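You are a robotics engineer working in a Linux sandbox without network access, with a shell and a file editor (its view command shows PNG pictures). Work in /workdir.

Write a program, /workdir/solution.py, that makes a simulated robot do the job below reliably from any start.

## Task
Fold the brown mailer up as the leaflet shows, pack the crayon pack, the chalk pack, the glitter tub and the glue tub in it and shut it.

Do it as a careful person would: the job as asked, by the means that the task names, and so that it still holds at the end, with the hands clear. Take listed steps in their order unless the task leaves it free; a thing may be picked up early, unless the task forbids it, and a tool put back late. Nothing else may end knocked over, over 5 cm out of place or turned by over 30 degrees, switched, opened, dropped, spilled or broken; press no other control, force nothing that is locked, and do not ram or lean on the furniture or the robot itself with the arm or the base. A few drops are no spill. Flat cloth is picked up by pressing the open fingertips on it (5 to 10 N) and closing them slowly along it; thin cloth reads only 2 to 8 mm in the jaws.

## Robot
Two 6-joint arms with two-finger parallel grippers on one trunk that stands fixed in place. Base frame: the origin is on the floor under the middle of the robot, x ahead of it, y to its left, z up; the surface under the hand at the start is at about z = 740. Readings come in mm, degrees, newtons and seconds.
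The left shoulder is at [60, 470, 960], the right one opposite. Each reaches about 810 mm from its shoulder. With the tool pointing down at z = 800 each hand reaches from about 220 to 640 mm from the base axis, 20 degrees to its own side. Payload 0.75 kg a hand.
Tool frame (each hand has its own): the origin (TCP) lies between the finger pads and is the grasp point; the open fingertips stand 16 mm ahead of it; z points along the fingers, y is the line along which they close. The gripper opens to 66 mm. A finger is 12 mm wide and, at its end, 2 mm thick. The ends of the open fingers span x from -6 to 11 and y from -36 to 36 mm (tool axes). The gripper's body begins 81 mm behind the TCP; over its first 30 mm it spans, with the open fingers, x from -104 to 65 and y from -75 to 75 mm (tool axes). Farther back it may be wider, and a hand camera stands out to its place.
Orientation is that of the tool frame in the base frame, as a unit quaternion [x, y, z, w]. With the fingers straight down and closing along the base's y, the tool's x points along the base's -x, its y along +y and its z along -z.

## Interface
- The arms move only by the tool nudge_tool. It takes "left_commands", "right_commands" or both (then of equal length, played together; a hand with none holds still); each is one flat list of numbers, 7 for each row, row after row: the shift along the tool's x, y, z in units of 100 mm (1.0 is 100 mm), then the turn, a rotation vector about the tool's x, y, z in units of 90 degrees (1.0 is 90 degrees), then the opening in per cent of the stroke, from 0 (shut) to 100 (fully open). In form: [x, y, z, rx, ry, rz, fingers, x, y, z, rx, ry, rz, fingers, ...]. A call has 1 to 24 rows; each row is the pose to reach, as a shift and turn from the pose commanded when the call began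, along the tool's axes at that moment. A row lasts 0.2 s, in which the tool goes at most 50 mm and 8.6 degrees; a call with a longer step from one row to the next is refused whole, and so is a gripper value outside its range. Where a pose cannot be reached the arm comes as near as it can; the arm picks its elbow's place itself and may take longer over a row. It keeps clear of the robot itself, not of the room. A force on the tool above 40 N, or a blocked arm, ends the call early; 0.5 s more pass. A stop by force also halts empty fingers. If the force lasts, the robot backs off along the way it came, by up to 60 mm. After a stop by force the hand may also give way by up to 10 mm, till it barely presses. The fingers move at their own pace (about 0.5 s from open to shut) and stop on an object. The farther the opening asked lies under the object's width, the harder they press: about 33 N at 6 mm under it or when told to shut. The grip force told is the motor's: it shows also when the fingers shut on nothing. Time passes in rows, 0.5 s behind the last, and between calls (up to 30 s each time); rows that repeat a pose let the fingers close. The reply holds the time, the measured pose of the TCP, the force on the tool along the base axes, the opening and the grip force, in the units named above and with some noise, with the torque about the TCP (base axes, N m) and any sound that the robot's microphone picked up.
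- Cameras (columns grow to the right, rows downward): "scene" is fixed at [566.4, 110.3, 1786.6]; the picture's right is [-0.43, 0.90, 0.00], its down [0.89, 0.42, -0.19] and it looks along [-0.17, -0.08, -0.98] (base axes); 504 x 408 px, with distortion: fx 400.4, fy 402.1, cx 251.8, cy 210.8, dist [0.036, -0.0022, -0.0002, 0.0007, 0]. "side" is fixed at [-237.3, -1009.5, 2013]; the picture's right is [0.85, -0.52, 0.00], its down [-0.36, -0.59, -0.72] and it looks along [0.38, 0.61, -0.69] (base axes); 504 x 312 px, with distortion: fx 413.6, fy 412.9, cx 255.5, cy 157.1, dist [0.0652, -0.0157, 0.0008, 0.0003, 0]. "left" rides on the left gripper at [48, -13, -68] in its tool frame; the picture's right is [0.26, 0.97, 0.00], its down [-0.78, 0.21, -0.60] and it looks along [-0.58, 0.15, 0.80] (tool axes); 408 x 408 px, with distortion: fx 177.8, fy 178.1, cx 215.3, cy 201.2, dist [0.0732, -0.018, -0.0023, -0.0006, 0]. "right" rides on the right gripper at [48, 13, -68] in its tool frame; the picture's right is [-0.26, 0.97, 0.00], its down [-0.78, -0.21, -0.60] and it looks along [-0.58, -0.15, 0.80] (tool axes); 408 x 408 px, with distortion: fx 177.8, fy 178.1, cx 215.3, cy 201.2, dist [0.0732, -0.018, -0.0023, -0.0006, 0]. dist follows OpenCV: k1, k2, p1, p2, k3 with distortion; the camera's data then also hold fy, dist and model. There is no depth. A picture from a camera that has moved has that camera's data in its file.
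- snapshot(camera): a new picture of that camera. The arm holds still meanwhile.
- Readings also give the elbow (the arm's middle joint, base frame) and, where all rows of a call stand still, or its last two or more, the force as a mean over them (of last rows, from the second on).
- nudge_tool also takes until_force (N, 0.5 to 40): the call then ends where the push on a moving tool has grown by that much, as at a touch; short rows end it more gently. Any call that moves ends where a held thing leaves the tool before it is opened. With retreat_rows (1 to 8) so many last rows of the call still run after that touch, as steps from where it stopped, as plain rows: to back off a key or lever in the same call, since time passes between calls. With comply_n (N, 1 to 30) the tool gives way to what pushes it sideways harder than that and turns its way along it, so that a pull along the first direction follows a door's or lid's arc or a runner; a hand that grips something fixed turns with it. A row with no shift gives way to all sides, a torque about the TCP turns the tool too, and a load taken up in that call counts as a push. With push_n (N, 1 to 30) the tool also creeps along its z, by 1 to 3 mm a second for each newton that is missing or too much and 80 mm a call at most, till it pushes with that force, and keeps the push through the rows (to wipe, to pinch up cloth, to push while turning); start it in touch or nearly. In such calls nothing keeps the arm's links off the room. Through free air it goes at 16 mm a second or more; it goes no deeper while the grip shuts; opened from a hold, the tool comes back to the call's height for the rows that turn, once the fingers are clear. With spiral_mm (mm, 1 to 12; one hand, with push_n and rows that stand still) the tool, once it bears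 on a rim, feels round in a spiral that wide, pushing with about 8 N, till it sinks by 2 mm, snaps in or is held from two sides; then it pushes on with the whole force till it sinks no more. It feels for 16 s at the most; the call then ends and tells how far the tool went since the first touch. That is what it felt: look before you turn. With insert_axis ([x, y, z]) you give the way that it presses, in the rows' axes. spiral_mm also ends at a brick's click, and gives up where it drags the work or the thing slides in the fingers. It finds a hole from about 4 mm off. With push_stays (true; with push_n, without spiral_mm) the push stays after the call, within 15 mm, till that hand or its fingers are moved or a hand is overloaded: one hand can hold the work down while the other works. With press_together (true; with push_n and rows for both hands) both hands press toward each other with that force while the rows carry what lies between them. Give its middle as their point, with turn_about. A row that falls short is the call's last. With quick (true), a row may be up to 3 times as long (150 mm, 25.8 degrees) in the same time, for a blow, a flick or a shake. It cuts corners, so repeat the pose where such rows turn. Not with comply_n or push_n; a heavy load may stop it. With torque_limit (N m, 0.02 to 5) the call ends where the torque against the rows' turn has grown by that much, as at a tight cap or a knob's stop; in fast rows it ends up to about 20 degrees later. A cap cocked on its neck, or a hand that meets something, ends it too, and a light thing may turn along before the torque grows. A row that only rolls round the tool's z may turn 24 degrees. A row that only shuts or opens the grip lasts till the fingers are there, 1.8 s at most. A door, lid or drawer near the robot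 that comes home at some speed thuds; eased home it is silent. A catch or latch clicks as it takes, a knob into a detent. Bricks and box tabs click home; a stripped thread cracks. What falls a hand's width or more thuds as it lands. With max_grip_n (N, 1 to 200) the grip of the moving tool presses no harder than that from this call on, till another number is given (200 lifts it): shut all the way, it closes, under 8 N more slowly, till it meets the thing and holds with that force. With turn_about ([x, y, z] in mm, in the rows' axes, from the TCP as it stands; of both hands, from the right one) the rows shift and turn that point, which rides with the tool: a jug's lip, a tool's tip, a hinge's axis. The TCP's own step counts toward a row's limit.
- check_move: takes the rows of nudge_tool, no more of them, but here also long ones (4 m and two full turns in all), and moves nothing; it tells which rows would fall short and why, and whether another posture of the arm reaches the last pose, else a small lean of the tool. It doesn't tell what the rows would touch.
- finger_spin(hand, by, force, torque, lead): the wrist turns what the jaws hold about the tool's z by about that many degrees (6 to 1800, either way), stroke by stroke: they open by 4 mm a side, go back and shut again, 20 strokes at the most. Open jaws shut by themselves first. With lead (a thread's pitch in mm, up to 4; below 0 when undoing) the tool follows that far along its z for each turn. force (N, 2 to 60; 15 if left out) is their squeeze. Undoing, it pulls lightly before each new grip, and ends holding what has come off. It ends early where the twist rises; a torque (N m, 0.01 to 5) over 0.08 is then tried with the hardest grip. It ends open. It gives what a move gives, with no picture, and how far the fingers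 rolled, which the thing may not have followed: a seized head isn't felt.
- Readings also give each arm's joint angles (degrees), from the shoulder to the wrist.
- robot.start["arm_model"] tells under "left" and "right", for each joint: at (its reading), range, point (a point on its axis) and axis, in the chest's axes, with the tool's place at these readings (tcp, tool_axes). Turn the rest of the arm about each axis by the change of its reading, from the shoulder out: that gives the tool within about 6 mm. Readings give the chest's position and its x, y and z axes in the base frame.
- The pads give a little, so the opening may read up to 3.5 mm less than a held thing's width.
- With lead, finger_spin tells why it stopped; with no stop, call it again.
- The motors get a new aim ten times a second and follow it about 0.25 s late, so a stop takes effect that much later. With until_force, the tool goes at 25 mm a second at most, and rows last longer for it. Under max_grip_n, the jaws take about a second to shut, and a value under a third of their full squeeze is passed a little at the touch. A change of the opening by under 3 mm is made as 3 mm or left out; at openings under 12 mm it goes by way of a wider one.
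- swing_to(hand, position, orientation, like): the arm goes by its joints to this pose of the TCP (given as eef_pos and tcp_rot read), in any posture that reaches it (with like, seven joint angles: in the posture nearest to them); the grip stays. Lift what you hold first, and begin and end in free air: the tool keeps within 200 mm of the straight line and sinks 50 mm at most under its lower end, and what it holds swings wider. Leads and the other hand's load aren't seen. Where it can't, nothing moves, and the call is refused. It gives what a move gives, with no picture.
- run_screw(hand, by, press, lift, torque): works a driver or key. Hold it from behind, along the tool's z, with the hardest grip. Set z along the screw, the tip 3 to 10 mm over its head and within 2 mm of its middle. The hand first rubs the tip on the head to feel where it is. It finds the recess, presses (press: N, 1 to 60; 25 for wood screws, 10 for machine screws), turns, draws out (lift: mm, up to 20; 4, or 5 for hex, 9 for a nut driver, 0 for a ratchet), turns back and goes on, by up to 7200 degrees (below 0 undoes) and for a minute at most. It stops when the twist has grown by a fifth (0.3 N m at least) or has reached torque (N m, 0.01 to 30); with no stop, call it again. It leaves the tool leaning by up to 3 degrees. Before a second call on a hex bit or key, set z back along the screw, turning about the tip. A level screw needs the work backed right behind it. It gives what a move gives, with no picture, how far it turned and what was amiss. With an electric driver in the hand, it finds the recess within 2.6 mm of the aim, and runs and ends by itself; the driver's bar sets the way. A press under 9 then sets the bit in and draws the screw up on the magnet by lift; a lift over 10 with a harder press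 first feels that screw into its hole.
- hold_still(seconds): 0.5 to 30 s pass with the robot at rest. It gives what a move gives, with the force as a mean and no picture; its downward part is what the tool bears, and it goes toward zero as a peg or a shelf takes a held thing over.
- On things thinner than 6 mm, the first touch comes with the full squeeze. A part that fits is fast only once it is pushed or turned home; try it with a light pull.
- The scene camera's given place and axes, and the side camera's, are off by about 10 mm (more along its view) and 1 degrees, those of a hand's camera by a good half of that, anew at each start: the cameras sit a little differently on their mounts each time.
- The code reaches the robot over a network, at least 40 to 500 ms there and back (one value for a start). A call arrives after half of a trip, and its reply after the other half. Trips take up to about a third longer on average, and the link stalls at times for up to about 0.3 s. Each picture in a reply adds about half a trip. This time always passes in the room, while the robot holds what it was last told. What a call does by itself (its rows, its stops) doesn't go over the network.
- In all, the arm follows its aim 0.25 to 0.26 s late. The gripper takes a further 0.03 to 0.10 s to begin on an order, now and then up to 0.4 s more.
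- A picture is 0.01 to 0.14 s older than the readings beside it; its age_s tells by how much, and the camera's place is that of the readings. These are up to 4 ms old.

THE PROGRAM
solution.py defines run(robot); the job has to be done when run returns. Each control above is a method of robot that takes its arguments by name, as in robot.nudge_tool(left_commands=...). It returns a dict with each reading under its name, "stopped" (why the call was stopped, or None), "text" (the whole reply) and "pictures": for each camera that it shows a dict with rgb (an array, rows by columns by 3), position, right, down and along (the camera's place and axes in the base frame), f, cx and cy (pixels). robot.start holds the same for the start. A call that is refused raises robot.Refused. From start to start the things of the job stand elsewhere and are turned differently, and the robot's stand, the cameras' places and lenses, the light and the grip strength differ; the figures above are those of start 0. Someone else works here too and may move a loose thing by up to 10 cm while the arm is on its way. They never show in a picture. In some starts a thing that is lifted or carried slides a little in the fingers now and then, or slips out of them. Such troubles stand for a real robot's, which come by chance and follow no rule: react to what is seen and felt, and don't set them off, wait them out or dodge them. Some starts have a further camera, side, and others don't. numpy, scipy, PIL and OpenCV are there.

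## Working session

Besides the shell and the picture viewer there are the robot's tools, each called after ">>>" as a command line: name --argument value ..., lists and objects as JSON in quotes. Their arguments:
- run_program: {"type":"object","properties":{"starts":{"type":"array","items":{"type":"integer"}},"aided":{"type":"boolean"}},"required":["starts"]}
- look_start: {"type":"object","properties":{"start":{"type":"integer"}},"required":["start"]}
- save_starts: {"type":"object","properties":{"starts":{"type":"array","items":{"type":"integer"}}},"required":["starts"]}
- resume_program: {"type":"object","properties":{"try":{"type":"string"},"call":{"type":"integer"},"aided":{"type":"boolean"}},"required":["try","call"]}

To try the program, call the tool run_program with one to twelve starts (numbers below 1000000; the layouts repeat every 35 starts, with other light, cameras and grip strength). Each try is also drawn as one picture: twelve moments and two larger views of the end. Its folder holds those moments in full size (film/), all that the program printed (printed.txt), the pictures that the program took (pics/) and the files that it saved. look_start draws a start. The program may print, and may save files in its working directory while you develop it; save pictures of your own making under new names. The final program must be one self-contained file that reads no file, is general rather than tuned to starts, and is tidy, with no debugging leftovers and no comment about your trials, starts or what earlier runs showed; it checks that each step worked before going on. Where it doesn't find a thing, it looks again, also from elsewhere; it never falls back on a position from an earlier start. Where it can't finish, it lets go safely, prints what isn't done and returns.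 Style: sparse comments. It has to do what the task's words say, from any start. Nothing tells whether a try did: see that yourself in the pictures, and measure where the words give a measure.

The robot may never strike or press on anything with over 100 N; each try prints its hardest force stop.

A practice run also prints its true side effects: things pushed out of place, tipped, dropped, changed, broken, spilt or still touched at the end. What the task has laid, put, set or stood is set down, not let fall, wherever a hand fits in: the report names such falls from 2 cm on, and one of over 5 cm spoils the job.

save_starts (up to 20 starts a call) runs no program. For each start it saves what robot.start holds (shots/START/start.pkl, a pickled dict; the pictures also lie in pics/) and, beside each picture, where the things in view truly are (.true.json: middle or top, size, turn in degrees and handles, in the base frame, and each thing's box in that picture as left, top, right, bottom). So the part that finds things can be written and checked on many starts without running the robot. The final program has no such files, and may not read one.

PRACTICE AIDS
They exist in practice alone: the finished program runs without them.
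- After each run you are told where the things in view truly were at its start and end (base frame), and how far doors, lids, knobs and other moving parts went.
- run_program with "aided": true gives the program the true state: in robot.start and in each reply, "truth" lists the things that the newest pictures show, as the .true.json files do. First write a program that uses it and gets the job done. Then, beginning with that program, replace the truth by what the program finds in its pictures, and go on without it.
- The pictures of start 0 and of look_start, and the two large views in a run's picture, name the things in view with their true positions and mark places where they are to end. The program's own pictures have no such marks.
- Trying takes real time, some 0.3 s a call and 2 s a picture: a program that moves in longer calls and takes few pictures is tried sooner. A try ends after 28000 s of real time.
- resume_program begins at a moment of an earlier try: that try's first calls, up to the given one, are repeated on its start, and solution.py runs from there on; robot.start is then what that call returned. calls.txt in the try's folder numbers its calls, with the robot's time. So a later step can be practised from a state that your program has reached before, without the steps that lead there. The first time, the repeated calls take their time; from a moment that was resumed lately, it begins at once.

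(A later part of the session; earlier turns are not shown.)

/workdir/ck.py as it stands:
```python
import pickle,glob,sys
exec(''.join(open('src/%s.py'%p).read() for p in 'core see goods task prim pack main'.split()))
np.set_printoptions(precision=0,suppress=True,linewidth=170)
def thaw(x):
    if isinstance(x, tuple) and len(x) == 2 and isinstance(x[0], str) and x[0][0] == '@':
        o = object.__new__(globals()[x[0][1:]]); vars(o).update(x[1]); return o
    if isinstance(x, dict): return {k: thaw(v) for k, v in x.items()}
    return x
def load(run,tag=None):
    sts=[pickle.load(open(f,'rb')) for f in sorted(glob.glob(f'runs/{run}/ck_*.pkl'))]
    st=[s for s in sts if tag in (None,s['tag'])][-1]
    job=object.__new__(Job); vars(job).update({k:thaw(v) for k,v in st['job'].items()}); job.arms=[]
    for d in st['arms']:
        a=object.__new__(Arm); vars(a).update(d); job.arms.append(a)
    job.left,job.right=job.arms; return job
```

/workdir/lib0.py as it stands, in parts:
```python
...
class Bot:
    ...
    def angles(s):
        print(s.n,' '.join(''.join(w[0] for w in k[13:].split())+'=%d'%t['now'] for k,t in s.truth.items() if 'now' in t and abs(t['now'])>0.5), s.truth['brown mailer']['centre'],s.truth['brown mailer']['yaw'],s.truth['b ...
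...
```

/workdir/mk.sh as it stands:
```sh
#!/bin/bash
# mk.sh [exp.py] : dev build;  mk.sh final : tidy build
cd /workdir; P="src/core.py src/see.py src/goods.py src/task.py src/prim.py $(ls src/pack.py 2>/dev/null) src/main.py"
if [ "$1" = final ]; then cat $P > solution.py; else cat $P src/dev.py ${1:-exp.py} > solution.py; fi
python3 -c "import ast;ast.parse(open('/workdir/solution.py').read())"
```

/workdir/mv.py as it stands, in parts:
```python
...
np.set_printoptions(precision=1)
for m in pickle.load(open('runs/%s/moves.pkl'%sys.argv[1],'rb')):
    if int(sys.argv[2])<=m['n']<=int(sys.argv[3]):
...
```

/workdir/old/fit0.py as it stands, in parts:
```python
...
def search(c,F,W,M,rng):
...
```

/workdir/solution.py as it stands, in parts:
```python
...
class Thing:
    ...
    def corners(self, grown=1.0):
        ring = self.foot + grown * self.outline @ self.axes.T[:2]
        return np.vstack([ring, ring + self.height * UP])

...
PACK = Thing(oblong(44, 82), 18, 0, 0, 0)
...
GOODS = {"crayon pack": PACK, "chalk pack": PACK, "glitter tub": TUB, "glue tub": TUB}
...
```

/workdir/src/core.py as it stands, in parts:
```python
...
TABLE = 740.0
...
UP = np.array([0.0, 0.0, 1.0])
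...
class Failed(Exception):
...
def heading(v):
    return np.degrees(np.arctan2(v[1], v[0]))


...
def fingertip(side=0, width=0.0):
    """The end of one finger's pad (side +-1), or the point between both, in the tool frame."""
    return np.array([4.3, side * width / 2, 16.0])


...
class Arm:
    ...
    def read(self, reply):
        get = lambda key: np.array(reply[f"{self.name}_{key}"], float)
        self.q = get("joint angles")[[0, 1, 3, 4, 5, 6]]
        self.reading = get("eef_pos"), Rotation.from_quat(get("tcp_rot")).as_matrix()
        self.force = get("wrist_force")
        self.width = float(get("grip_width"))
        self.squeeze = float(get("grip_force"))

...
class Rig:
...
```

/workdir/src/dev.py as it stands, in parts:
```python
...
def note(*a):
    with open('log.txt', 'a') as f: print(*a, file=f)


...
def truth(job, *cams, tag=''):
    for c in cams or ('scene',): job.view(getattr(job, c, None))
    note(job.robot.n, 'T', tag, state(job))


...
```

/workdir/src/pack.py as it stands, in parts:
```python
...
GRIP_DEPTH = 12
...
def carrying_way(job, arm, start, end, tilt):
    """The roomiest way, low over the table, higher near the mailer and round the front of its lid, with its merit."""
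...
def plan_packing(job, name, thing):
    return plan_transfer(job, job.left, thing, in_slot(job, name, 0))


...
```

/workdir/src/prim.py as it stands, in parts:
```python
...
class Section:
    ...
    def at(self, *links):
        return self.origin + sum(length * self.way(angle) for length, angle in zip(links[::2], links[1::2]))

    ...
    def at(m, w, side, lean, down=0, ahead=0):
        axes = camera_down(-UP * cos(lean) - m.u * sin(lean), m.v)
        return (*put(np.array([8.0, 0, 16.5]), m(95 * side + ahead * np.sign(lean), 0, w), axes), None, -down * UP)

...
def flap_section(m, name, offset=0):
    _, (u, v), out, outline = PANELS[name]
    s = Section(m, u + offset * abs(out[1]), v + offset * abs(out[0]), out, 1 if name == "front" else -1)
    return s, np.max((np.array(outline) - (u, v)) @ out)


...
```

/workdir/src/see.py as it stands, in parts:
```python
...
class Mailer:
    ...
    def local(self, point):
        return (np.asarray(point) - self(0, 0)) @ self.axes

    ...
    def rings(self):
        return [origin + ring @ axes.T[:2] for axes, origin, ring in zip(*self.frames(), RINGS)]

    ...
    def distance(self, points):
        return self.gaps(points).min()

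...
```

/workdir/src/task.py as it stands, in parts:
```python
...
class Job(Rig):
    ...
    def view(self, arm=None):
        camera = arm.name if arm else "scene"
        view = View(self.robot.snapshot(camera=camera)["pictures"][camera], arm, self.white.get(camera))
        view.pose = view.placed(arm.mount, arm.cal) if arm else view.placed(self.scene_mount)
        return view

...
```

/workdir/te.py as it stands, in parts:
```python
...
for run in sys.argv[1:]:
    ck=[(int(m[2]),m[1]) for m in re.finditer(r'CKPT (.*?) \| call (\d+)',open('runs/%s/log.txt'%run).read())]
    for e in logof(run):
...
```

```bash
cd /workdir && cat > pr.py <<'E'
# pr.py runs... : prise attempts
exec(open('ck.py').read())
import re
np.set_printoptions(precision=1)
which=sys.argv[1]
for run in [r for pre in sys.argv[2:] for r in sorted(glob.glob('runs/%s_start*'%pre))]:
    try: M=[m for m in pickle.load(open(run+'/moves.pkl','rb')) if m['who']=='prise']
    except Exception: continue
    L=[l for l in open(run+'/log.txt') if re.match(r'\d+ prise',l)]
    for i,m in enumerate(M):
        if i+1<len(M) and m['opening']<60 and M[i-1]['opening']==66 and m['load'].any():
            b=thaw(m['box']); p,a=M[i-1]['pose']; c=b.local(p)
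            name='front' if c[1]<-50 else 'tuck' if c[1]>200 else ('inner',int(np.sign(c[0])))
            if which not in str(name): continue
            s=flap_section(b,name)[0]
            tips=lambda m:[m['pose'][0]+m['pose'][1]@fingertip(k*s.flip,m['width']) for k in (1,-1)]
            i0,o0=tips(M[i-1]); i1,o1=tips(m); i2,o2=tips(M[i+1])
            r=lambda x:(x-s.origin)@s.out
            res=[l for l in L if int(l.split()[0])>=M[i+1]['n']][0]
            key={'front':'fw','tuck':'tf',('inner',1):'riw',('inner',-1):'liw'}[name]
            out=re.search(key+r'=(-?\d+)',res); d=re.search(r' d (\S+) (\S+)',res)
            lean=np.degrees(np.arcsin(a[:,2]@np.cross(UP,s.out)))
            print(run[5:].replace('_start',' '),m['n'],'zi %.1f dz %.1f lean %.1f ri %.1f'%(i0[2]-TABLE,o0[2]-i0[2],lean,r(i0)),'ld %.0f f %.0f'%(-m['load'][2],M[i-1]['f'][2]),'| w %.1f sq %.0f dz %.1f sl %.1f'%(m['width'],m['squeeze'],o1[2]-i1[2],r(i1)-r(i0)),'| w %.1f sq %.0f sl %.1f zi %.1f f %.0f'%(M[i+1]['width'],M[i+1]['squeeze'],r(i2)-r(i1),i2[2]-TABLE,M[i+1]['f'][2]),'=>',out and out[1])
E
python3 pr.py front 094 095 098
```

```text
094 1 71 zi 2.0 dz -2.5 lean 0.0 ri -10.5 ld 25 f 25 | w 64.1 sq 9 dz -2.5 sl -0.2 | w 56.2 sq 8 sl -1.4 zi 3.5 f 27 => 17
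094 12 76 zi 2.0 dz -2.5 lean 0.3 ri -10.4 ld 25 f 26 | w 63.5 sq 8 dz -2.6 sl -0.1 | w 57.8 sq 8 sl -1.4 zi 3.2 f 30 => 18
094 14 76 zi 3.0 dz -2.2 lean 0.1 ri -9.6 ld 20 f 27 | w 63.0 sq 8 dz -2.6 sl -0.2 | w 57.8 sq 8 sl -1.6 zi 4.1 f 27 => 17
094 17 77 zi 2.8 dz -2.2 lean -0.3 ri -10.3 ld 17 f 24 | w 62.0 sq 8 dz -2.3 sl -0.5 | w 47.5 sq 0 sl 0.4 zi 3.7 f 17 => 15
094 20 60 zi 2.7 dz -2.5 lean -0.1 ri -11.1 ld 22 f 28 | w 63.4 sq 8 dz -2.7 sl 0.1 | w 58.2 sq 8 sl -0.4 zi 3.9 f 28 => 17
094 26 61 zi 2.4 dz -2.5 lean -0.3 ri -12.0 ld 26 f 27 | w 64.8 sq 8 dz -2.6 sl 0.0 | w 59.0 sq 7 sl -2.7 zi 3.2 f 28 => 18
094 3 59 zi 2.6 dz -2.8 lean -0.2 ri -11.1 ld 21 f 28 | w 64.0 sq 8 dz -2.7 sl 0.1 | w 59.4 sq 8 sl -0.7 zi 3.6 f 29 => 19
094 33 61 zi 4.8 dz -2.0 lean 0.3 ri -10.0 ld 18 f 28 | w 47.1 sq 3 dz -1.2 sl 15.6 | w 43.7 sq 0 sl -3.9 zi 4.3 f 23 => 0
094 33 73 zi 3.6 dz -2.6 lean 0.1 ri -10.1 ld 18 f 27 | w 63.5 sq 10 dz -2.6 sl 0.1 | w 58.0 sq 8 sl -0.7 zi 4.5 f 25 => 18
094 5 67 zi 2.3 dz -2.6 lean 0.0 ri -10.2 ld 23 f 25 | w 63.7 sq 9 dz -2.7 sl -0.2 | w 57.7 sq 8 sl -1.3 zi 3.2 f 25 => 18
094 8 73 zi 1.1 dz -2.7 lean -0.1 ri -11.4 ld 24 f 25 | w 63.7 sq 9 dz -2.9 sl -0.2 | w 58.8 sq 8 sl -1.7 zi 2.3 f 29 => 18
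095 1 60 zi 2.1 dz -2.3 lean -0.0 ri -10.9 ld 24 f 26 | w 64.6 sq 10 dz -2.5 sl -0.0 | w 56.9 sq 7 sl -2.9 zi 3.4 f 27 => 17
095 12 93 zi 1.6 dz -2.6 lean -0.0 ri -11.2 ld 27 f 26 | w 63.5 sq 9 dz -2.8 sl 0.2 | w 58.1 sq 8 sl -2.0 zi 2.7 f 32 => 18
095 33 81 zi 3.4 dz -2.7 lean -0.0 ri -9.5 ld 21 f 27 | w 62.6 sq 9 dz -2.7 sl 0.2 | w 57.7 sq 8 sl -2.6 zi 4.2 f 28 => 18
095 35 64 zi 2.3 dz -2.6 lean 0.0 ri -11.2 ld 28 f 29 | w 64.2 sq 8 dz -2.5 sl 0.3 | w 47.1 sq 0 sl -2.7 zi 3.6 f 26 => 14
095 37 63 zi 2.8 dz -2.5 lean 0.0 ri -10.0 ld 20 f 27 | w 62.6 sq 8 dz -2.3 sl 0.0 | w 57.1 sq 8 sl -1.8 zi 4.2 f 26 => 17
095 39 59 zi 2.7 dz -2.4 lean 0.1 ri -10.4 ld 22 f 27 | w 63.5 sq 9 dz -2.6 sl -0.0 | w 58.5 sq 8 sl -1.5 zi 3.4 f 30 => 18
095 41 60 zi 2.5 dz -2.6 lean -0.2 ri -10.5 ld 20 f 26 | w 63.7 sq 10 dz -2.4 sl -0.3 | w 42.9 sq 0 sl 0.8 zi 3.7 f 16 => 14
095 42 75 zi 2.1 dz -2.6 lean -0.2 ri -10.4 ld 22 f 28 | w 64.5 sq 9 dz -2.6 sl -0.1 | w 45.1 sq 0 sl -0.6 zi 3.5 f 19 => 12
095 44 63 zi 1.9 dz -2.6 lean -0.2 ri -9.8 ld 25 f 26 | w 63.0 sq 8 dz -2.6 sl -0.3 | w 58.4 sq 8 sl -1.5 zi 3.1 f 29 => 18
095 45 61 zi 3.2 dz -2.5 lean 0.2 ri -10.2 ld 21 f 27 | w 64.0 sq 9 dz -2.5 sl 0.2 | w 58.3 sq 8 sl 0.2 zi 4.5 f 27 => 18
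095 46 78 zi 2.4 dz -2.7 lean -0.0 ri -11.4 ld 17 f 25 | w 64.3 sq 9 dz -2.9 sl 0.3 | w 45.1 sq 0 sl -0.6 zi 3.6 f 18 => 0
095 46 89 zi 2.1 dz -2.5 lean -0.1 ri -9.5 ld 21 f 24 | w 62.6 sq 10 dz -2.8 sl 0.1 | w 50.5 sq 11 sl 4.6 zi 4.1 f 22 => 17
095 8 75 zi 1.1 dz -2.7 lean -0.0 ri -10.9 ld 25 f 29 | w 63.3 sq 8 dz -2.8 sl -0.1 | w 58.8 sq 8 sl -1.5 zi 2.1 f 30 => 19
098 48 61 zi 3.1 dz -2.4 lean -0.1 ri -10.6 ld 20 f 27 | w 64.1 sq 10 dz -2.7 sl -0.2 | w 58.2 sq 8 sl -1.4 zi 4.2 f 27 => 18
098 50 59 zi 1.7 dz -2.6 lean -0.0 ri -11.7 ld 26 f 26 | w 63.2 sq 8 dz -2.8 sl -0.0 | w 58.5 sq 7 sl -3.2 zi 3.0 f 32 => 18
098 51 61 zi 2.1 dz -2.2 lean 0.0 ri -9.1 ld 22 f 26 | w 63.0 sq 10 dz -2.2 sl 0.0 | w 44.8 sq 0 sl -1.5 zi 3.4 f 19 => 0
098 51 75 zi 2.3 dz -2.6 lean 0.1 ri -9.6 ld 23 f 29 | w 63.4 sq 9 dz -2.6 sl -0.1 | w 43.7 sq 0 sl -1.1 zi 3.1 f 21 => 0
098 51 89 zi 2.2 dz -2.5 lean 0.1 ri -9.8 ld 24 f 28 | w 63.2 sq 10 dz -2.4 sl 0.3 | w 46.8 sq 0 sl -0.8 zi 3.3 f 18 => 1
098 51 102 zi 2.2 dz -2.6 lean -0.2 ri -10.8 ld 27 f 30 | w 64.3 sq 12 dz -2.5 sl -0.4 | w 50.8 sq 13 sl 3.9 zi 3.4 f 25 => 17
098 52 61 zi 3.2 dz -2.7 lean -0.1 ri -10.8 ld 18 f 22 | w 64.8 sq 9 dz -2.5 sl -0.2 | w 56.6 sq 8 sl 2.6 zi 4.6 f 25 => 19
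098 53 60 zi 2.7 dz -2.3 lean 0.1 ri -10.3 ld 21 f 34 | w 63.5 sq 7 dz -2.4 sl 0.1 | w 43.9 sq 0 sl -1.8 zi 3.7 f 20 => 0
098 53 73 zi 2.7 dz -2.4 lean 0.1 ri -9.6 ld 23 f 30 | w 62.8 sq 10 dz -2.5 sl -0.0 | w 47.7 sq 0 sl -2.3 zi 3.6 f 23 => 0
098 53 87 zi 4.1 dz -1.7 lean 0.5 ri -8.8 ld 21 f 32 | w 46.8 sq 4 dz -1.0 sl 16.1 | w 43.0 sq 0 sl -3.4 zi 3.7 f 27 => -0
098 53 101 zi 2.8 dz -2.3 lean -0.2 ri -9.6 ld 16 f 27 | w 62.4 sq 12 dz -2.4 sl -0.1 | w 45.3 sq 0 sl -2.0 zi 3.5 f 16 => 0
098 53 122 zi 2.8 dz -2.6 lean -0.5 ri -10.2 ld 17 f 26 | w 63.5 sq 9 dz -2.7 sl 0.0 | w 52.9 sq 5 sl 5.0 zi 3.9 f 19 => 18
098 54 61 zi 2.9 dz -2.1 lean 0.4 ri -10.8 ld 20 f 27 | w 47.2 sq 2 dz -1.1 sl 15.4 | w 43.8 sq 0 sl -2.8 zi 2.6 f 25 => -0
098 54 73 zi 1.8 dz -2.3 lean 0.0 ri -10.5 ld 23 f 29 | w 64.0 sq 10 dz -2.5 sl -0.3 | w 57.8 sq 9 sl -0.5 zi 3.0 f 26 => 18
098 56 61 zi 2.5 dz -2.3 lean 0.1 ri -9.4 ld 24 f 27 | w 62.4 sq 8 dz -2.4 sl -0.0 | w 44.0 sq 0 sl -1.1 zi 3.7 f 19 => 0
098 56 73 zi 2.6 dz -2.3 lean 0.0 ri -9.7 ld 17 f 26 | w 62.9 sq 9 dz -2.4 sl -0.1 | w 43.9 sq 0 sl -1.6 zi 3.4 f 19 => 0
098 56 87 zi 3.9 dz -1.9 lean 0.6 ri -9.4 ld 22 f 27 | w 46.8 sq 3 dz -1.1 sl 16.2 | w 43.1 sq 0 sl -2.8 zi 3.6 f 27 => 0
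098 56 101 zi 2.3 dz -2.2 lean -0.1 ri -10.8 ld 23 f 28 | w 63.7 sq 11 dz -2.4 sl 0.3 | w 43.8 sq 0 sl 0.5 zi 3.5 f 18 => 8
098 56 122 zi 2.7 dz -2.5 lean -0.1 ri -10.0 ld 19 f 27 | w 62.7 sq 9 dz -2.4 sl 0.2 | w 52.8 sq 6 sl 2.5 zi 3.8 f 21 => 18
098 57 75 zi 1.8 dz -2.6 lean 0.0 ri -10.5 ld 24 f 24 | w 63.6 sq 8 dz -2.6 sl -0.6 | w 44.5 sq 0 sl -2.6 zi 3.1 f 19 => 0
098 57 86 zi 1.9 dz -2.6 lean -0.4 ri -10.5 ld 24 f 23 | w 63.6 sq 10 dz -2.6 sl 0.0 | w 49.0 sq 0 sl -1.8 zi 3.2 f 21 => 14
098 58 59 zi 2.6 dz -2.5 lean -0.1 ri -11.3 ld 20 f 27 | w 64.6 sq 9 dz -2.7 sl 0.2 | w 59.5 sq 8 sl -0.6 zi 3.7 f 28 => 18
098 60 60 zi 1.9 dz -2.3 lean -0.2 ri -10.7 ld 20 f 25 | w 64.1 sq 9 dz -2.6 sl -0.1 | w 46.3 sq 0 sl -0.9 zi 3.2 f 18 => 0
098 60 74 zi 2.0 dz -2.9 lean 0.1 ri -10.6 ld 20 f 24 | w 63.4 sq 9 dz -2.9 sl 0.1 | w 45.1 sq 0 sl -1.1 zi 2.9 f 20 => 5
098 60 87 zi 2.1 dz -2.6 lean -0.3 ri -10.7 ld 21 f 25 | w 62.9 sq 10 dz -2.5 sl 0.0 | w 56.4 sq 6 sl 0.4 zi 3.2 f 26 => 20
098 68 75 zi 5.3 dz -1.7 lean 0.4 ri -9.1 ld 17 f 27 | w 46.8 sq 3 dz -1.0 sl 15.9 | w 43.7 sq 0 sl -1.5 zi 4.7 f 21 => 0
098 68 86 zi 3.6 dz -2.2 lean 0.1 ri -9.6 ld 20 f 28 | w 63.2 sq 10 dz -2.3 sl -0.0 | w 58.3 sq 9 sl 1.0 zi 4.9 f 28 => 19
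```

```bash
cd /workdir && python3 pr.py tuck 095 098 | cut -c1-150; echo; python3 pr.py inner 095 098 | awk '{ if ($NF+0<14) print }' | cut -c1-150; python3 pr.py inner 095 098 | wc -l;  python3 pr.py front 07 08 090 091 092 093 | awk '{printf "%s/%s sq%s sl%s %s; ", $1,$2,$20,$(NF-6),$NF}'
```

```text
095 1 93 zi 1.3 dz -2.3 lean -0.2 ri -9.0 ld 27 f 28 | w 62.6 sq 12 dz -2.3 sl 0.3 | w 54.7 sq 9 sl 2.1 zi 3.4 f 28 => 19
095 12 127 zi 2.4 dz -2.6 lean -0.1 ri -10.2 ld 26 f 28 | w 65.0 sq 12 dz -2.5 sl -0.0 | w 54.0 sq 13 sl 2.3 zi 4.0 f 26 => 20
095 33 115 zi 3.1 dz -2.6 lean 0.1 ri -9.8 ld 20 f 26 | w 64.5 sq 11 dz -2.5 sl 0.1 | w 54.2 sq 7 sl 3.4 zi 4.7 f 21 => 19
095 35 98 zi 1.8 dz -2.5 lean -0.0 ri -10.7 ld 28 f 28 | w 65.5 sq 13 dz -2.5 sl 0.0 | w 46.7 sq 0 sl 2.4 zi 3.1 f 21 => 19
095 37 97 zi 1.9 dz -2.5 lean -0.0 ri -9.6 ld 26 f 27 | w 64.6 sq 13 dz -2.5 sl 0.3 | w 44.5 sq 0 sl -2.5 zi 3.2 f 22 => 8
095 37 108 zi 1.7 dz -2.6 lean 0.1 ri -9.9 ld 26 f 28 | w 64.3 sq 12 dz -2.7 sl 0.1 | w 53.0 sq 9 sl 1.9 zi 4.0 f 28 => 22
095 39 93 zi 2.0 dz -2.8 lean 0.1 ri -10.4 ld 26 f 27 | w 65.4 sq 14 dz -2.8 sl 0.0 | w 53.2 sq 5 sl 2.6 zi 4.1 f 26 => 20
095 41 92 zi 2.4 dz -2.8 lean 0.1 ri -10.7 ld 24 f 28 | w 65.0 sq 12 dz -2.9 sl 0.1 | w 53.3 sq 12 sl 3.1 zi 4.6 f 24 => 18
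095 42 109 zi 2.4 dz -2.3 lean -0.0 ri -8.1 ld 27 f 29 | w 62.0 sq 13 dz -2.2 sl -0.2 | w 53.2 sq 13 sl 4.3 zi 4.4 f 28 => 18
095 44 95 zi 1.4 dz -2.7 lean -0.1 ri -10.4 ld 24 f 26 | w 65.3 sq 13 dz -2.8 sl 0.1 | w 52.9 sq 6 sl 2.4 zi 3.3 f 25 => 20
095 45 92 zi 2.5 dz -2.3 lean -0.2 ri -9.4 ld 26 f 28 | w 63.2 sq 12 dz -2.3 sl -0.2 | w 44.3 sq 0 sl 1.1 zi 3.9 f 20 => 14
095 46 122 zi 3.1 dz -2.3 lean 0.2 ri -9.6 ld 25 f 27 | w 64.3 sq 14 dz -2.4 sl 0.1 | w 53.5 sq 10 sl 3.7 zi 5.0 f 22 => 18
095 8 108 zi 1.2 dz -2.5 lean 0.4 ri -11.1 ld 31 f 29 | w 65.5 sq 12 dz -2.4 sl -0.0 | w 56.3 sq 6 sl 0.3 zi 2.9 f 27 => 21
098 48 93 zi 2.6 dz -2.8 lean 0.2 ri -10.2 ld 26 f 28 | w 64.2 sq 12 dz -2.9 sl 0.6 | w 53.4 sq 12 sl 2.5 zi 4.2 f 25 => 21
098 50 91 zi 2.9 dz -2.6 lean 0.3 ri -9.1 ld 26 f 26 | w 64.7 sq 12 dz -2.4 sl 0.2 | w 53.0 sq 8 sl 2.8 zi 5.0 f 26 => 20
098 51 147 zi 2.1 dz -2.8 lean -0.1 ri -9.7 ld 26 f 26 | w 63.4 sq 12 dz -2.7 sl -0.1 | w 53.5 sq 9 sl 2.7 zi 4.0 f 25 => 19
098 52 95 zi 2.7 dz -2.1 lean -0.1 ri -9.1 ld 25 f 30 | w 62.5 sq 12 dz -2.3 sl 0.1 | w 53.6 sq 13 sl 1.0 zi 4.5 f 24 => 19
098 53 169 zi 1.7 dz -2.8 lean 0.4 ri -10.9 ld 28 f 30 | w 64.9 sq 12 dz -2.9 sl 0.2 | w 55.8 sq 6 sl 2.6 zi 3.1 f 28 => 19
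098 54 107 zi 1.7 dz -2.5 lean 0.0 ri -9.6 ld 25 f 27 | w 63.6 sq 13 dz -2.6 sl -0.1 | w 54.8 sq 9 sl 0.8 zi 3.2 f 26 => 21
098 56 169 zi 3.0 dz -2.2 lean -0.3 ri -9.4 ld 30 f 32 | w 62.8 sq 12 dz -2.2 sl 0.3 | w 53.7 sq 12 sl 4.2 zi 4.7 f 30 => 20
098 57 119 zi 1.9 dz -2.4 lean 0.1 ri -11.1 ld 26 f 25 | w 65.3 sq 12 dz -2.4 sl 0.2 | w 47.3 sq 0 sl -1.4 zi 3.4 f 18 => 16
098 58 91 zi 2.7 dz -2.9 lean 0.2 ri -10.8 ld 23 f 25 | w 64.3 sq 12 dz -2.8 sl 0.6 | w 56.3 sq 8 sl 0.6 zi 4.1 f 27 => 19
098 60 121 zi 1.8 dz -2.5 lean -0.1 ri -9.7 ld 23 f 25 | w 63.8 sq 12 dz -2.5 sl -0.0 | w 54.0 sq 12 sl 2.8 zi 3.4 f 24 => 19
098 68 117 zi 3.2 dz -2.5 lean 0.0 ri -8.8 ld 25 f 29 | w 62.9 sq 13 dz -2.4 sl -0.2 | w 53.3 sq 6 sl 2.1 zi 5.0 f 28 => 20

46
090/12 sq10 sl0.4 18; 090/20 sq10 sl-0.4 18; 090/27 sq8 sl-3.0 18; 090/3 sq3 sl-3.0 -0; 090/3 sq9 sl-0.9 18; 090/8 sq10 sl-1.5 18; 091/12 sq9 sl-1.2 18; 091/20 sq9 sl-2.0 5; 091/20 sq10 sl-1.3 20; 091/27 sq3 sl-4.1 0; 091/27 sq9 sl-0.8 18; 091/3 sq7 sl-1.2 15; 091/5 sq9 sl-2.9 18; 091/8 sq8 sl-2.9 18; 
```

```bash
cd /workdir && for f in runs/09*/log.txt runs/08*/log.txt; do sed -n '/CKPT the left wing/,$p' $f | grep -E "left the tool|TXT" | grep -v -i "click" | sed "s|^|$f |" | cut -c1-190; done | head -30; cat > tmp/c54.py <<'E'
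exec(open('ck.py').read())
job=load('098_start54','packing the crayon pack')
thing=PACK.at(293,-4,740,90)
job.goods['chalk pack']=thing
st,goal,tilt=plan_packing(job,'chalk pack',thing)
print(st.yaw,goal.yaw,tilt)
m,way=carrying_way(job,job.left,st,goal,tilt)
print(m)
for p,a,_ in way:
    tip=p+a@fingertip(); t=PACK.at(*(tip-6*UP),heading(a[:,1]))
    print(tip,'%.0f'%t.yaw,'%.1f'%job.box.distance(t.corners()), '%.1f'%min(t.distance(r) for r in job.box.rings()))
print({k:round(v) for k,v in job.box.angles.items()})
E
python3 tmp/c54.py
```

```text
runs/094_start1/log.txt   TXT 414 right hand out of reach, approached as far as the arm can: row 1 (row 1: the arm can't take that pose from this posture; short by 0.0 mm and 3.0 degrees)
runs/098_start48/log.txt   STOP 556 stopped in row 11 (left hand): the held thing left the tool; the commanded pose is now the measured one
runs/098_start52/log.txt   STOP 549 stopped in row 9 (left hand): the held thing left the tool; the commanded pose is now the measured one
runs/098_start54/log.txt   STOP 494 stopped in row 13 (left hand): the held thing left the tool; the commanded pose is now the measured one
runs/098_start56/log.txt   STOP 630 stopped in row 11 (left hand): the held thing left the tool; the commanded pose is now the measured one
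runs/098_start57/log.txt   STOP 458 stopped in row 4 (left hand): the held thing left the tool; the commanded pose is now the measured one
runs/098_start58/log.txt   STOP 559 stopped in row 9 (left hand): the held thing left the tool; the commanded pose is now the measured one
90 -89.61385965139112 10
8
[293.  -4. 784.] 90 72.7 74.1
[297.   3. 784.] 83 70.7 70.4
[301.  10. 784.] 77 66.3 64.8
[304.  17. 824.] 70 59.9 57.4
[308.  24. 824.] 63 52.2 48.8
[312.  30. 824.] 57 43.2 39.1
[316.  37. 824.] 50 31.5 28.7
[320.  44. 824.] 43 20.7 18.0
[323.  51. 824.] 37 13.3 7.4
[327.  58. 824.] 30 13.5 -3.0
[331.  65. 824.] 23 13.6 -12.6
[335.  72. 824.] 17 18.3 -20.0
[339.  79. 824.] 10 23.7 -20.6
[342.  85. 824.] 4 17.5 -17.7
[346.  92. 824.] -3 13.4 -21.7
[350.  99. 824.] -10 13.7 -21.5
[354. 106. 824.] -16 18.6 -21.9
[357. 113. 824.] -23 14.6 -21.6
[361. 120. 824.] -30 12.8 -18.4
[365. 127. 824.] -36 14.5 -12.7
[369. 134. 824.] -43 12.9 -7.1
[373. 141. 824.] -50 12.4 -1.0
[376. 147. 824.] -56 12.9 3.2
[380. 154. 824.] -63 13.3 3.2
[384. 161. 824.] -70 14.9 10.1
[388. 168. 824.] -76 17.8 13.5
[392. 175. 824.] -83 20.9 16.8
[395. 182. 824.] -90 19.5 16.5
{'floor': 0, 'front': 90, 'back': 90, 'lid': -27, 'tuck': 62, ('outer', 1): 90, ('top', 1): 90, ('inner', 1): 90, ('front ear', 1): 90, ('back ear', 1): 90, ('wing', 1): 93, ('outer', -1): 90, ('top', -1): 90, ('inner', -1): 90, ('front ear', -1): 90, ('back ear', -1): 90, ('wing', -1): 94}
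```

```bash
cd /workdir && cat > exp.py <<'E'
TRIES, LAST, ORACLE = 1, "packing the chalk pack", False
def experiment(job, tag):
    plain = Rig.move
    def move(job, arm, way, *a, **kw):
        if len(way) > 12 and kw.get('turn') == 7 and arm is job.left:
            for i in range(0, len(way), 2):
                plain(job, arm, way[i:i + 2], *a, **{**kw, 'hold': 0, 'free': False})
                job.view(arm); job.view()
                t = job.robot.truth.get('chalk pack'); m = job.robot.truth['brown mailer']
                note(job.robot.n, i, 'tip', arm.tip(), 'w', arm.width, arm.squeeze, 'f', arm.force, t['centre'], t['yaw'], t['tilt'], m['centre'], m['yaw'])
            raise Failed('stop')
        return plain(job, arm, way, *a, **kw)
    Rig.move = move
E
./mk.sh
```

```text
(no output)
```

>>> resume_program --try "098_start54" --call 467 --aided true

```text
start 54: the program ran to its end; ended at 1155 s after 73 calls; force stops 0; side effects: kit chalk is still touched; picture: runs/099_start54/film.png
truly, at the start (base frame, mm): brown mailer middle [290.0, 219.0, 741.0], turned -70.0 degrees; crayon pack middle [362.0, -128.0, 753.0], turned -53.0 degrees; brown mailer inside top [294.0, 221.0, 743.0], turned -70.0 degrees; chalk pack middle [407.0, -194.0, 753.0], turned -58.0 degrees; glitter tub middle [279.0, -184.0, 756.0], turned -56.0 degrees; glue tub middle [324.0, -250.0, 756.0], turned -56.0 degrees; goods tray middle [349.0, -185.0, 746.0], turned -56.0 degrees; brown mailer right outer wall middle [337.0, 93.0, 741.0], turned to 0.0 degrees (shut 90.0, open 0.0); brown mailer right wall top middle [349.0, 60.0, 741.0], turned to 0.0 degrees (shut 90.0, open 0.0); brown mailer right back ear middle [420.0, 131.0,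 741.0], turned to 0.0 degrees (shut 90.0, open 0.0); brown mailer right front ear middle [248.0, 68.0, 741.0], turned to -0.0 degrees (shut 90.0, open 0.0); brown mailer back wall middle [377.0, 252.0, 741.0], turned to -0.0 degrees (shut 90.0, open 0.0); brown mailer front wall middle [203.0, 187.0, 741.0], turned to 0.0 degrees (shut 90.0, open 0.0); brown mailer right inner wall middle [361.0, 28.0, 741.0], turned to 0.0 degrees (shut 90.0, open 0.0); brown mailer right lid wing middle [504.0, 175.0, 741.0], turned to 0.0 degrees (shut 90.0, open 0.0); brown mailer lid middle [463.0, 283.0, 741.0], turned to -0.0 degrees (shut 90.0, open 0.0)
truly, at the end (base frame, mm): brown mailer middle [402.0, 208.0, 741.0], turned -86.0 degrees; crayon pack middle [404.0, 253.0, 752.0], turned 95.0 degrees; brown mailer inside top [406.0, 208.0, 743.0], turned -86.0 degrees; chalk pack middle [292.0, 0.0, 749.0], turned -89.0 degrees; glitter tub middle [279.0, -184.0, 756.0], turned -56.0 degrees; glue tub middle [324.0, -250.0, 756.0], turned -56.0 degrees; brown mailer right front ear middle [375.0, 105.0, 772.0], turned to 89.5 degrees (shut 90.0, open 0.0); brown mailer right outer wall middle [410.0, 104.0, 773.0], turned to 89.6 degrees (shut 90.0, open 0.0); brown mailer right inner wall middle [409.0, 112.0, 773.0], turned to 87.2 degrees (shut 90.0, open 0.0); brown mailer right wall top middle [410.0, 108.0, 804.0], turned to 92.1 degrees (shut 90.0, open 0.0); brown mailer right back ear middle [444.0, 110.0, 772.0], turned to 89.5 degrees (shut 90.0, open 0.0); goods tray middle [349.0, -185.0, 746.0], turned -56.0 degrees; brown mailer front wall middle [340.0, 203.0, 773.0], turned to 89.2 degrees (shut 90.0, open 0.0); brown mailer right lid wing middle [479.0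, 123.0, 869.0], turned to 93.4 degrees (shut 90.0, open 0.0); brown mailer back wall middle [464.0, 212.0, 773.0], turned to 89.2 degrees (shut 90.0, open 0.0); brown mailer lid middle [492.0, 215.0, 858.0], turned to -27.0 degrees (shut 90.0, open 0.0)
truly, parts that move: brown mailer right outer wall turns from 90 (shut) to 0 (open) degrees: 0 at the start, -0.5 to 90.4 on the way, 89.6 at the end; brown mailer right wall top turns from 90 (shut) to 0 (open) degrees: 0 at the start, -0.1 to 93.2 on the way, 92.1 at the end; brown mailer right back ear turns from 90 (shut) to 0 (open) degrees: 0 at the start, -3.5 to 96.1 on the way, 89.5 at the end; brown mailer right front ear turns from 90 (shut) to 0 (open) degrees: -0 at the start, -5.3 to 91.7 on the way, 89.5 at the end; brown mailer back wall turns from 90 (shut) to 0 (open) degrees: -0 at the start, -0.2 to 90 on the way, 89.2 at the end; brown mailer front wall turns from 90 (shut) to 0 (open) degrees: 0 at the start, 0 to 139.3 on the way, 89.2 at the end; brown mailer right inner wall turns from 90 (shut) to 0 (open) degrees: 0 at the start, 0 to 111.1 on the way, 87.2 at the end; brown mailer right lid wing turns from 90 (shut) to 0 (open) degrees: 0 at the start, -0.2 to 172 on the way, 93.4 at the end
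gave up: packing the chalk pack
```

```bash
cd /workdir && cat runs/099_start54/log.txt | cut -c1-220
```

```text
resumed packing the crayon pack gap 0.3
472 seek (390 201 -90) d 0 -3 0.1 z0.0 fw=89 bw=89 l=-28 tf=66-4 low=90 lwt=89 liw=91 lfe=90 lbe=90 llw=94  | 1.00
  find chalk s (405 -196 -58) d -2 -2 0 0 
  find glitt s (277 -185 0) d -2 -1 0 0 
  find glue  s (322 -252 0) d -2 -2 0 0 
  find chalk r (403 -196 122) d -4 -2 0 0 
  find chalk r (403 -196 121) d -4 -2 0 -1 
  find chalk l (293 -5 90) d 1 -5 0 -1 
  find chalk l (293 -5 91) d 1 -5 0 0 
497 0 tip [301.6  10.4 781. ] w 43.4 10.1 f [  8.9 -16.   -6.6] [301.0, 15.0, 778.0] -102.0 5 [390.0, 201.0, 741.0] -90.0
500 2 tip [309.2  25.  819.9] w 43.4 10.0 f [ 10.4 -16.2  -5.4] [308.0, 30.0, 817.0] -115.0 4 [390.0, 201.0, 741.0] -90.0
503 4 tip [316.1  38.8 819.5] w 43.4 9.3 f [ 10.4 -17.8  -5.6] [315.0, 44.0, 817.0] -128.0 4 [390.0, 201.0, 741.0] -90.0
506 6 tip [324.3  53.  820.1] w 43.4 9.8 f [ 10.  -16.2  -3.7] [323.0, 58.0, 817.0] -142.0 4 [390.0, 201.0, 741.0] -90.0
509 8 tip [330.4  65.7 821.1] w 43.4 10.2 f [  9.6 -17.2  -4. ] [330.0, 71.0, 816.0] -156.0 3 [396.0, 205.0, 741.0] -88.0
512 10 tip [338.9  80.9 822. ] w 43.4 9.8 f [  9.6 -15.6  -4.9] [338.0, 87.0, 817.0] -169.0 4 [402.0, 208.0, 741.0] -86.0
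515 12 tip [346.6  94.5 821.5] w 43.4 10.1 f [  9.9 -14.5  -4. ] [346.0, 101.0, 817.0] 177.0 3 [402.0, 208.0, 741.0] -86.0
518 14 tip [353.9 108.8 822.1] w 43.4 9.4 f [  8.5 -12.9  -5.6] [355.0, 115.0, 818.0] 164.0 3 [402.0, 208.0, 741.0] -86.0
521 16 tip [360.7 123.  822.2] w 43.4 10.2 f [  8.7 -12.7  -4.1] [361.0, 129.0, 818.0] 150.0 3 [402.0, 208.0, 741.0] -86.0
524 18 tip [368.9 136.6 822.6] w 43.4 9.8 f [  9.7 -12.2  -4.3] [370.0, 142.0, 818.0] 137.0 3 [402.0, 208.0, 741.0] -86.0
527 20 tip [376.6 149.4 821.1] w 43.4 10.0 f [  8.  -12.3  -5.5] [377.0, 155.0, 816.0] 124.0 3 [402.0, 208.0, 741.0] -86.0
530 22 tip [383.6 164.6 822.4] w 43.4 9.6 f [ 8.9 -9.7 -4.3] [385.0, 170.0, 818.0] 110.0 3 [402.0, 208.0, 741.0] -86.0
533 24 tip [390.7 178.6 823.6] w 43.4 9.8 f [ 8.9 -9.1 -4.1] [392.0, 183.0, 819.0] 97.0 3 [402.0, 208.0, 741.0] -86.0
536 26 tip [394.7 185.9 823.6] w 43.4 10.2 f [ 9.1 -9.7 -4.6] [396.0, 191.0, 819.0] 90.0 3 [402.0, 208.0, 741.0] -86.0
FAILED 538 packing the chalk pack : stop ['pack', 'transfer', 'move']
540 T  (402 208 -86) d -12 -10 -3.9 z0.0 row=90 rwt=92 riw=87+3 rfe=90 rbe=90 rlw=93 
```

```bash
cd /workdir && cat > tmp/hang.py <<'E'
exec(open('ck.py').read())
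for run in sorted(glob.glob('runs/09[458]_start*')):
    try: L=pickle.load(open(run+'/log.pkl','rb'))
    except Exception: continue
    out=[]
    for e in L:
        if e['cam']=='left':
            (p,a),w=e['arms'][0]; tip=p+a@fingertip()
            for k in GOODS:
                t=e['truth'].get(k)
                if t and t['centre'][2]>790: out.append('%s z%.0f dz%.0f d%.0f t%d'%(k[:3],t['centre'][2]-GOODS[k].height/2-TABLE,t['centre'][2]-tip[2]-(GRIP_DEPTH-GOODS[k].height/2),np.hypot(*(t['centre'][:2]-tip[:2])),t['tilt']))
    if out: print(run[5:],' | '.join(out))
E
python3 tmp/hang.py
```

```text
094_start12 cra z79 dz2 d5 t0
094_start14 cra z85 dz0 d4 t1 | cra z86 dz0 d5 t1 | cra z86 dz3 d5 t1 | cha z72 dz-6 d6 t1 | gli z84 dz4 d4 t1 | glu z86 dz6 d5 t1
094_start17 cra z81 dz-1 d5 t1 | cha z80 dz3 d4 t0 | gli z82 dz3 d5 t0 | glu z78 dz0 d5 t0
094_start20 cra z79 dz-4 d4 t1 | cha z81 dz-1 d4 t1 | gli z80 dz0 d6 t1 | glu z80 dz-1 d6 t0
094_start26 cra z82 dz4 d3 t0 | cha z81 dz5 d4 t0 | gli z80 dz1 d2 t0 | glu z80 dz3 d2 t0
094_start3 cra z83 dz4 d2 t0 | cha z82 dz2 d2 t0 | gli z80 dz1 d2 t1 | glu z78 dz-1 d3 t0
094_start33 cra z85 dz3 d1 t1 | cha z83 dz4 d0 t1 | cha z79 dz1 d2 t1 | gli z86 dz6 d1 t1 | glu z80 dz5 d1 t0
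094_start5 cra z83 dz4 d3 t0 | cha z82 dz3 d2 t0 | gli z82 dz2 d3 t1 | glu z80 dz-1 d2 t0
094_start8 cra z78 dz-0 d6 t0 | cha z79 dz1 d6 t1 | gli z78 dz-2 d5 t1 | glu z80 dz2 d5 t0
095_start1 cra z80 dz-1 d8 t1 | cha z83 dz-0 d6 t1 | gli z82 dz-1 d8 t1
095_start12 cra z80 dz1 d5 t0 | cha z78 dz-1 d5 t1 | gli z84 dz2 d5 t0
095_start35 cra z80 dz-0 d7 t1 | cha z80 dz0 d6 t0 | gli z82 dz1 d8 t1
095_start37 cra z80 dz-1 d9 t0 | cha z81 dz4 d11 t1 | gli z78 dz-0 d10 t0
095_start39 cra z83 dz5 d4 t0 | cha z75 dz-5 d3 t2 | gli z76 dz-1 d3 t0
095_start41 cra z77 dz-3 d7 t1 | cha z79 dz3 d7 t0 | gli z80 dz1 d7 t1
095_start42 cra z80 dz2 d2 t0 | cha z78 dz3 d2 t0 | gli z82 dz2 d4 t0
095_start44 cra z82 dz3 d4 t0 | cha z75 dz-4 d3 t1 | gli z80 dz0 d4 t0
095_start45 cra z82 dz0 d4 t1 | cha z75 dz-4 d4 t3 | gli z80 dz1 d2 t1
095_start46 cra z82 dz2 d7 t0 | cha z79 dz1 d10 t0 | gli z84 dz6 d6 t1
095_start8 cra z82 dz-1 d6 t1 | cha z81 dz2 d7 t1 | gli z80 dz3 d9 t1
098_start48 cra z83 dz5 d4 t0 | cha z79 dz0 d4 t2 | gli z84 dz3 d3 t1 | glu z82 dz4 d5 t0
098_start50 cra z81 dz3 d3 t0 | cha z75 dz-3 d3 t1 | gli z82 dz-1 d7 t1 | glu z80 dz3 d7 t4
098_start51 cra z84 dz4 d3 t0 | cha z81 dz1 d3 t1 | gli z82 dz3 d5 t5 | glu z82 dz3 d3 t1
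098_start52 cra z81 dz-1 d4 t1 | cha z84 dz4 d5 t1 | gli z82 dz2 d7 t1 | glu z86 dz3 d7 t1
098_start53 cra z83 dz2 d1 t1 | cha z83 dz1 d1 t1 | gli z72 dz-8 d1 t2 | glu z82 dz3 d2 t0
098_start54 cra z77 dz-4 d5 t1
098_start56 cra z82 dz3 d7 t0 | cha z81 dz-1 d6 t1 | gli z80 dz4 d9 t0 | glu z82 dz1 d6 t0
098_start57 cra z79 dz1 d1 t1 | cha z79 dz1 d2 t1 | gli z80 dz-1 d2 t1 | glu z76 dz-1 d1 t0
098_start58 cra z82 dz2 d5 t0 | cha z79 dz1 d3 t0 | gli z80 dz-2 d3 t1 | glu z82 dz3 d2 t0
098_start60 cra z85 dz5 d3 t0 | cha z80 dz1 d4 t1 | gli z86 dz3 d2 t0 | glu z82 dz4 d4 t0
098_start68 cra z83 dz4 d2 t1 | cha z82 dz4 d2 t0 | gli z84 dz6 d2 t1 | glu z82 dz6 d2 t1
```

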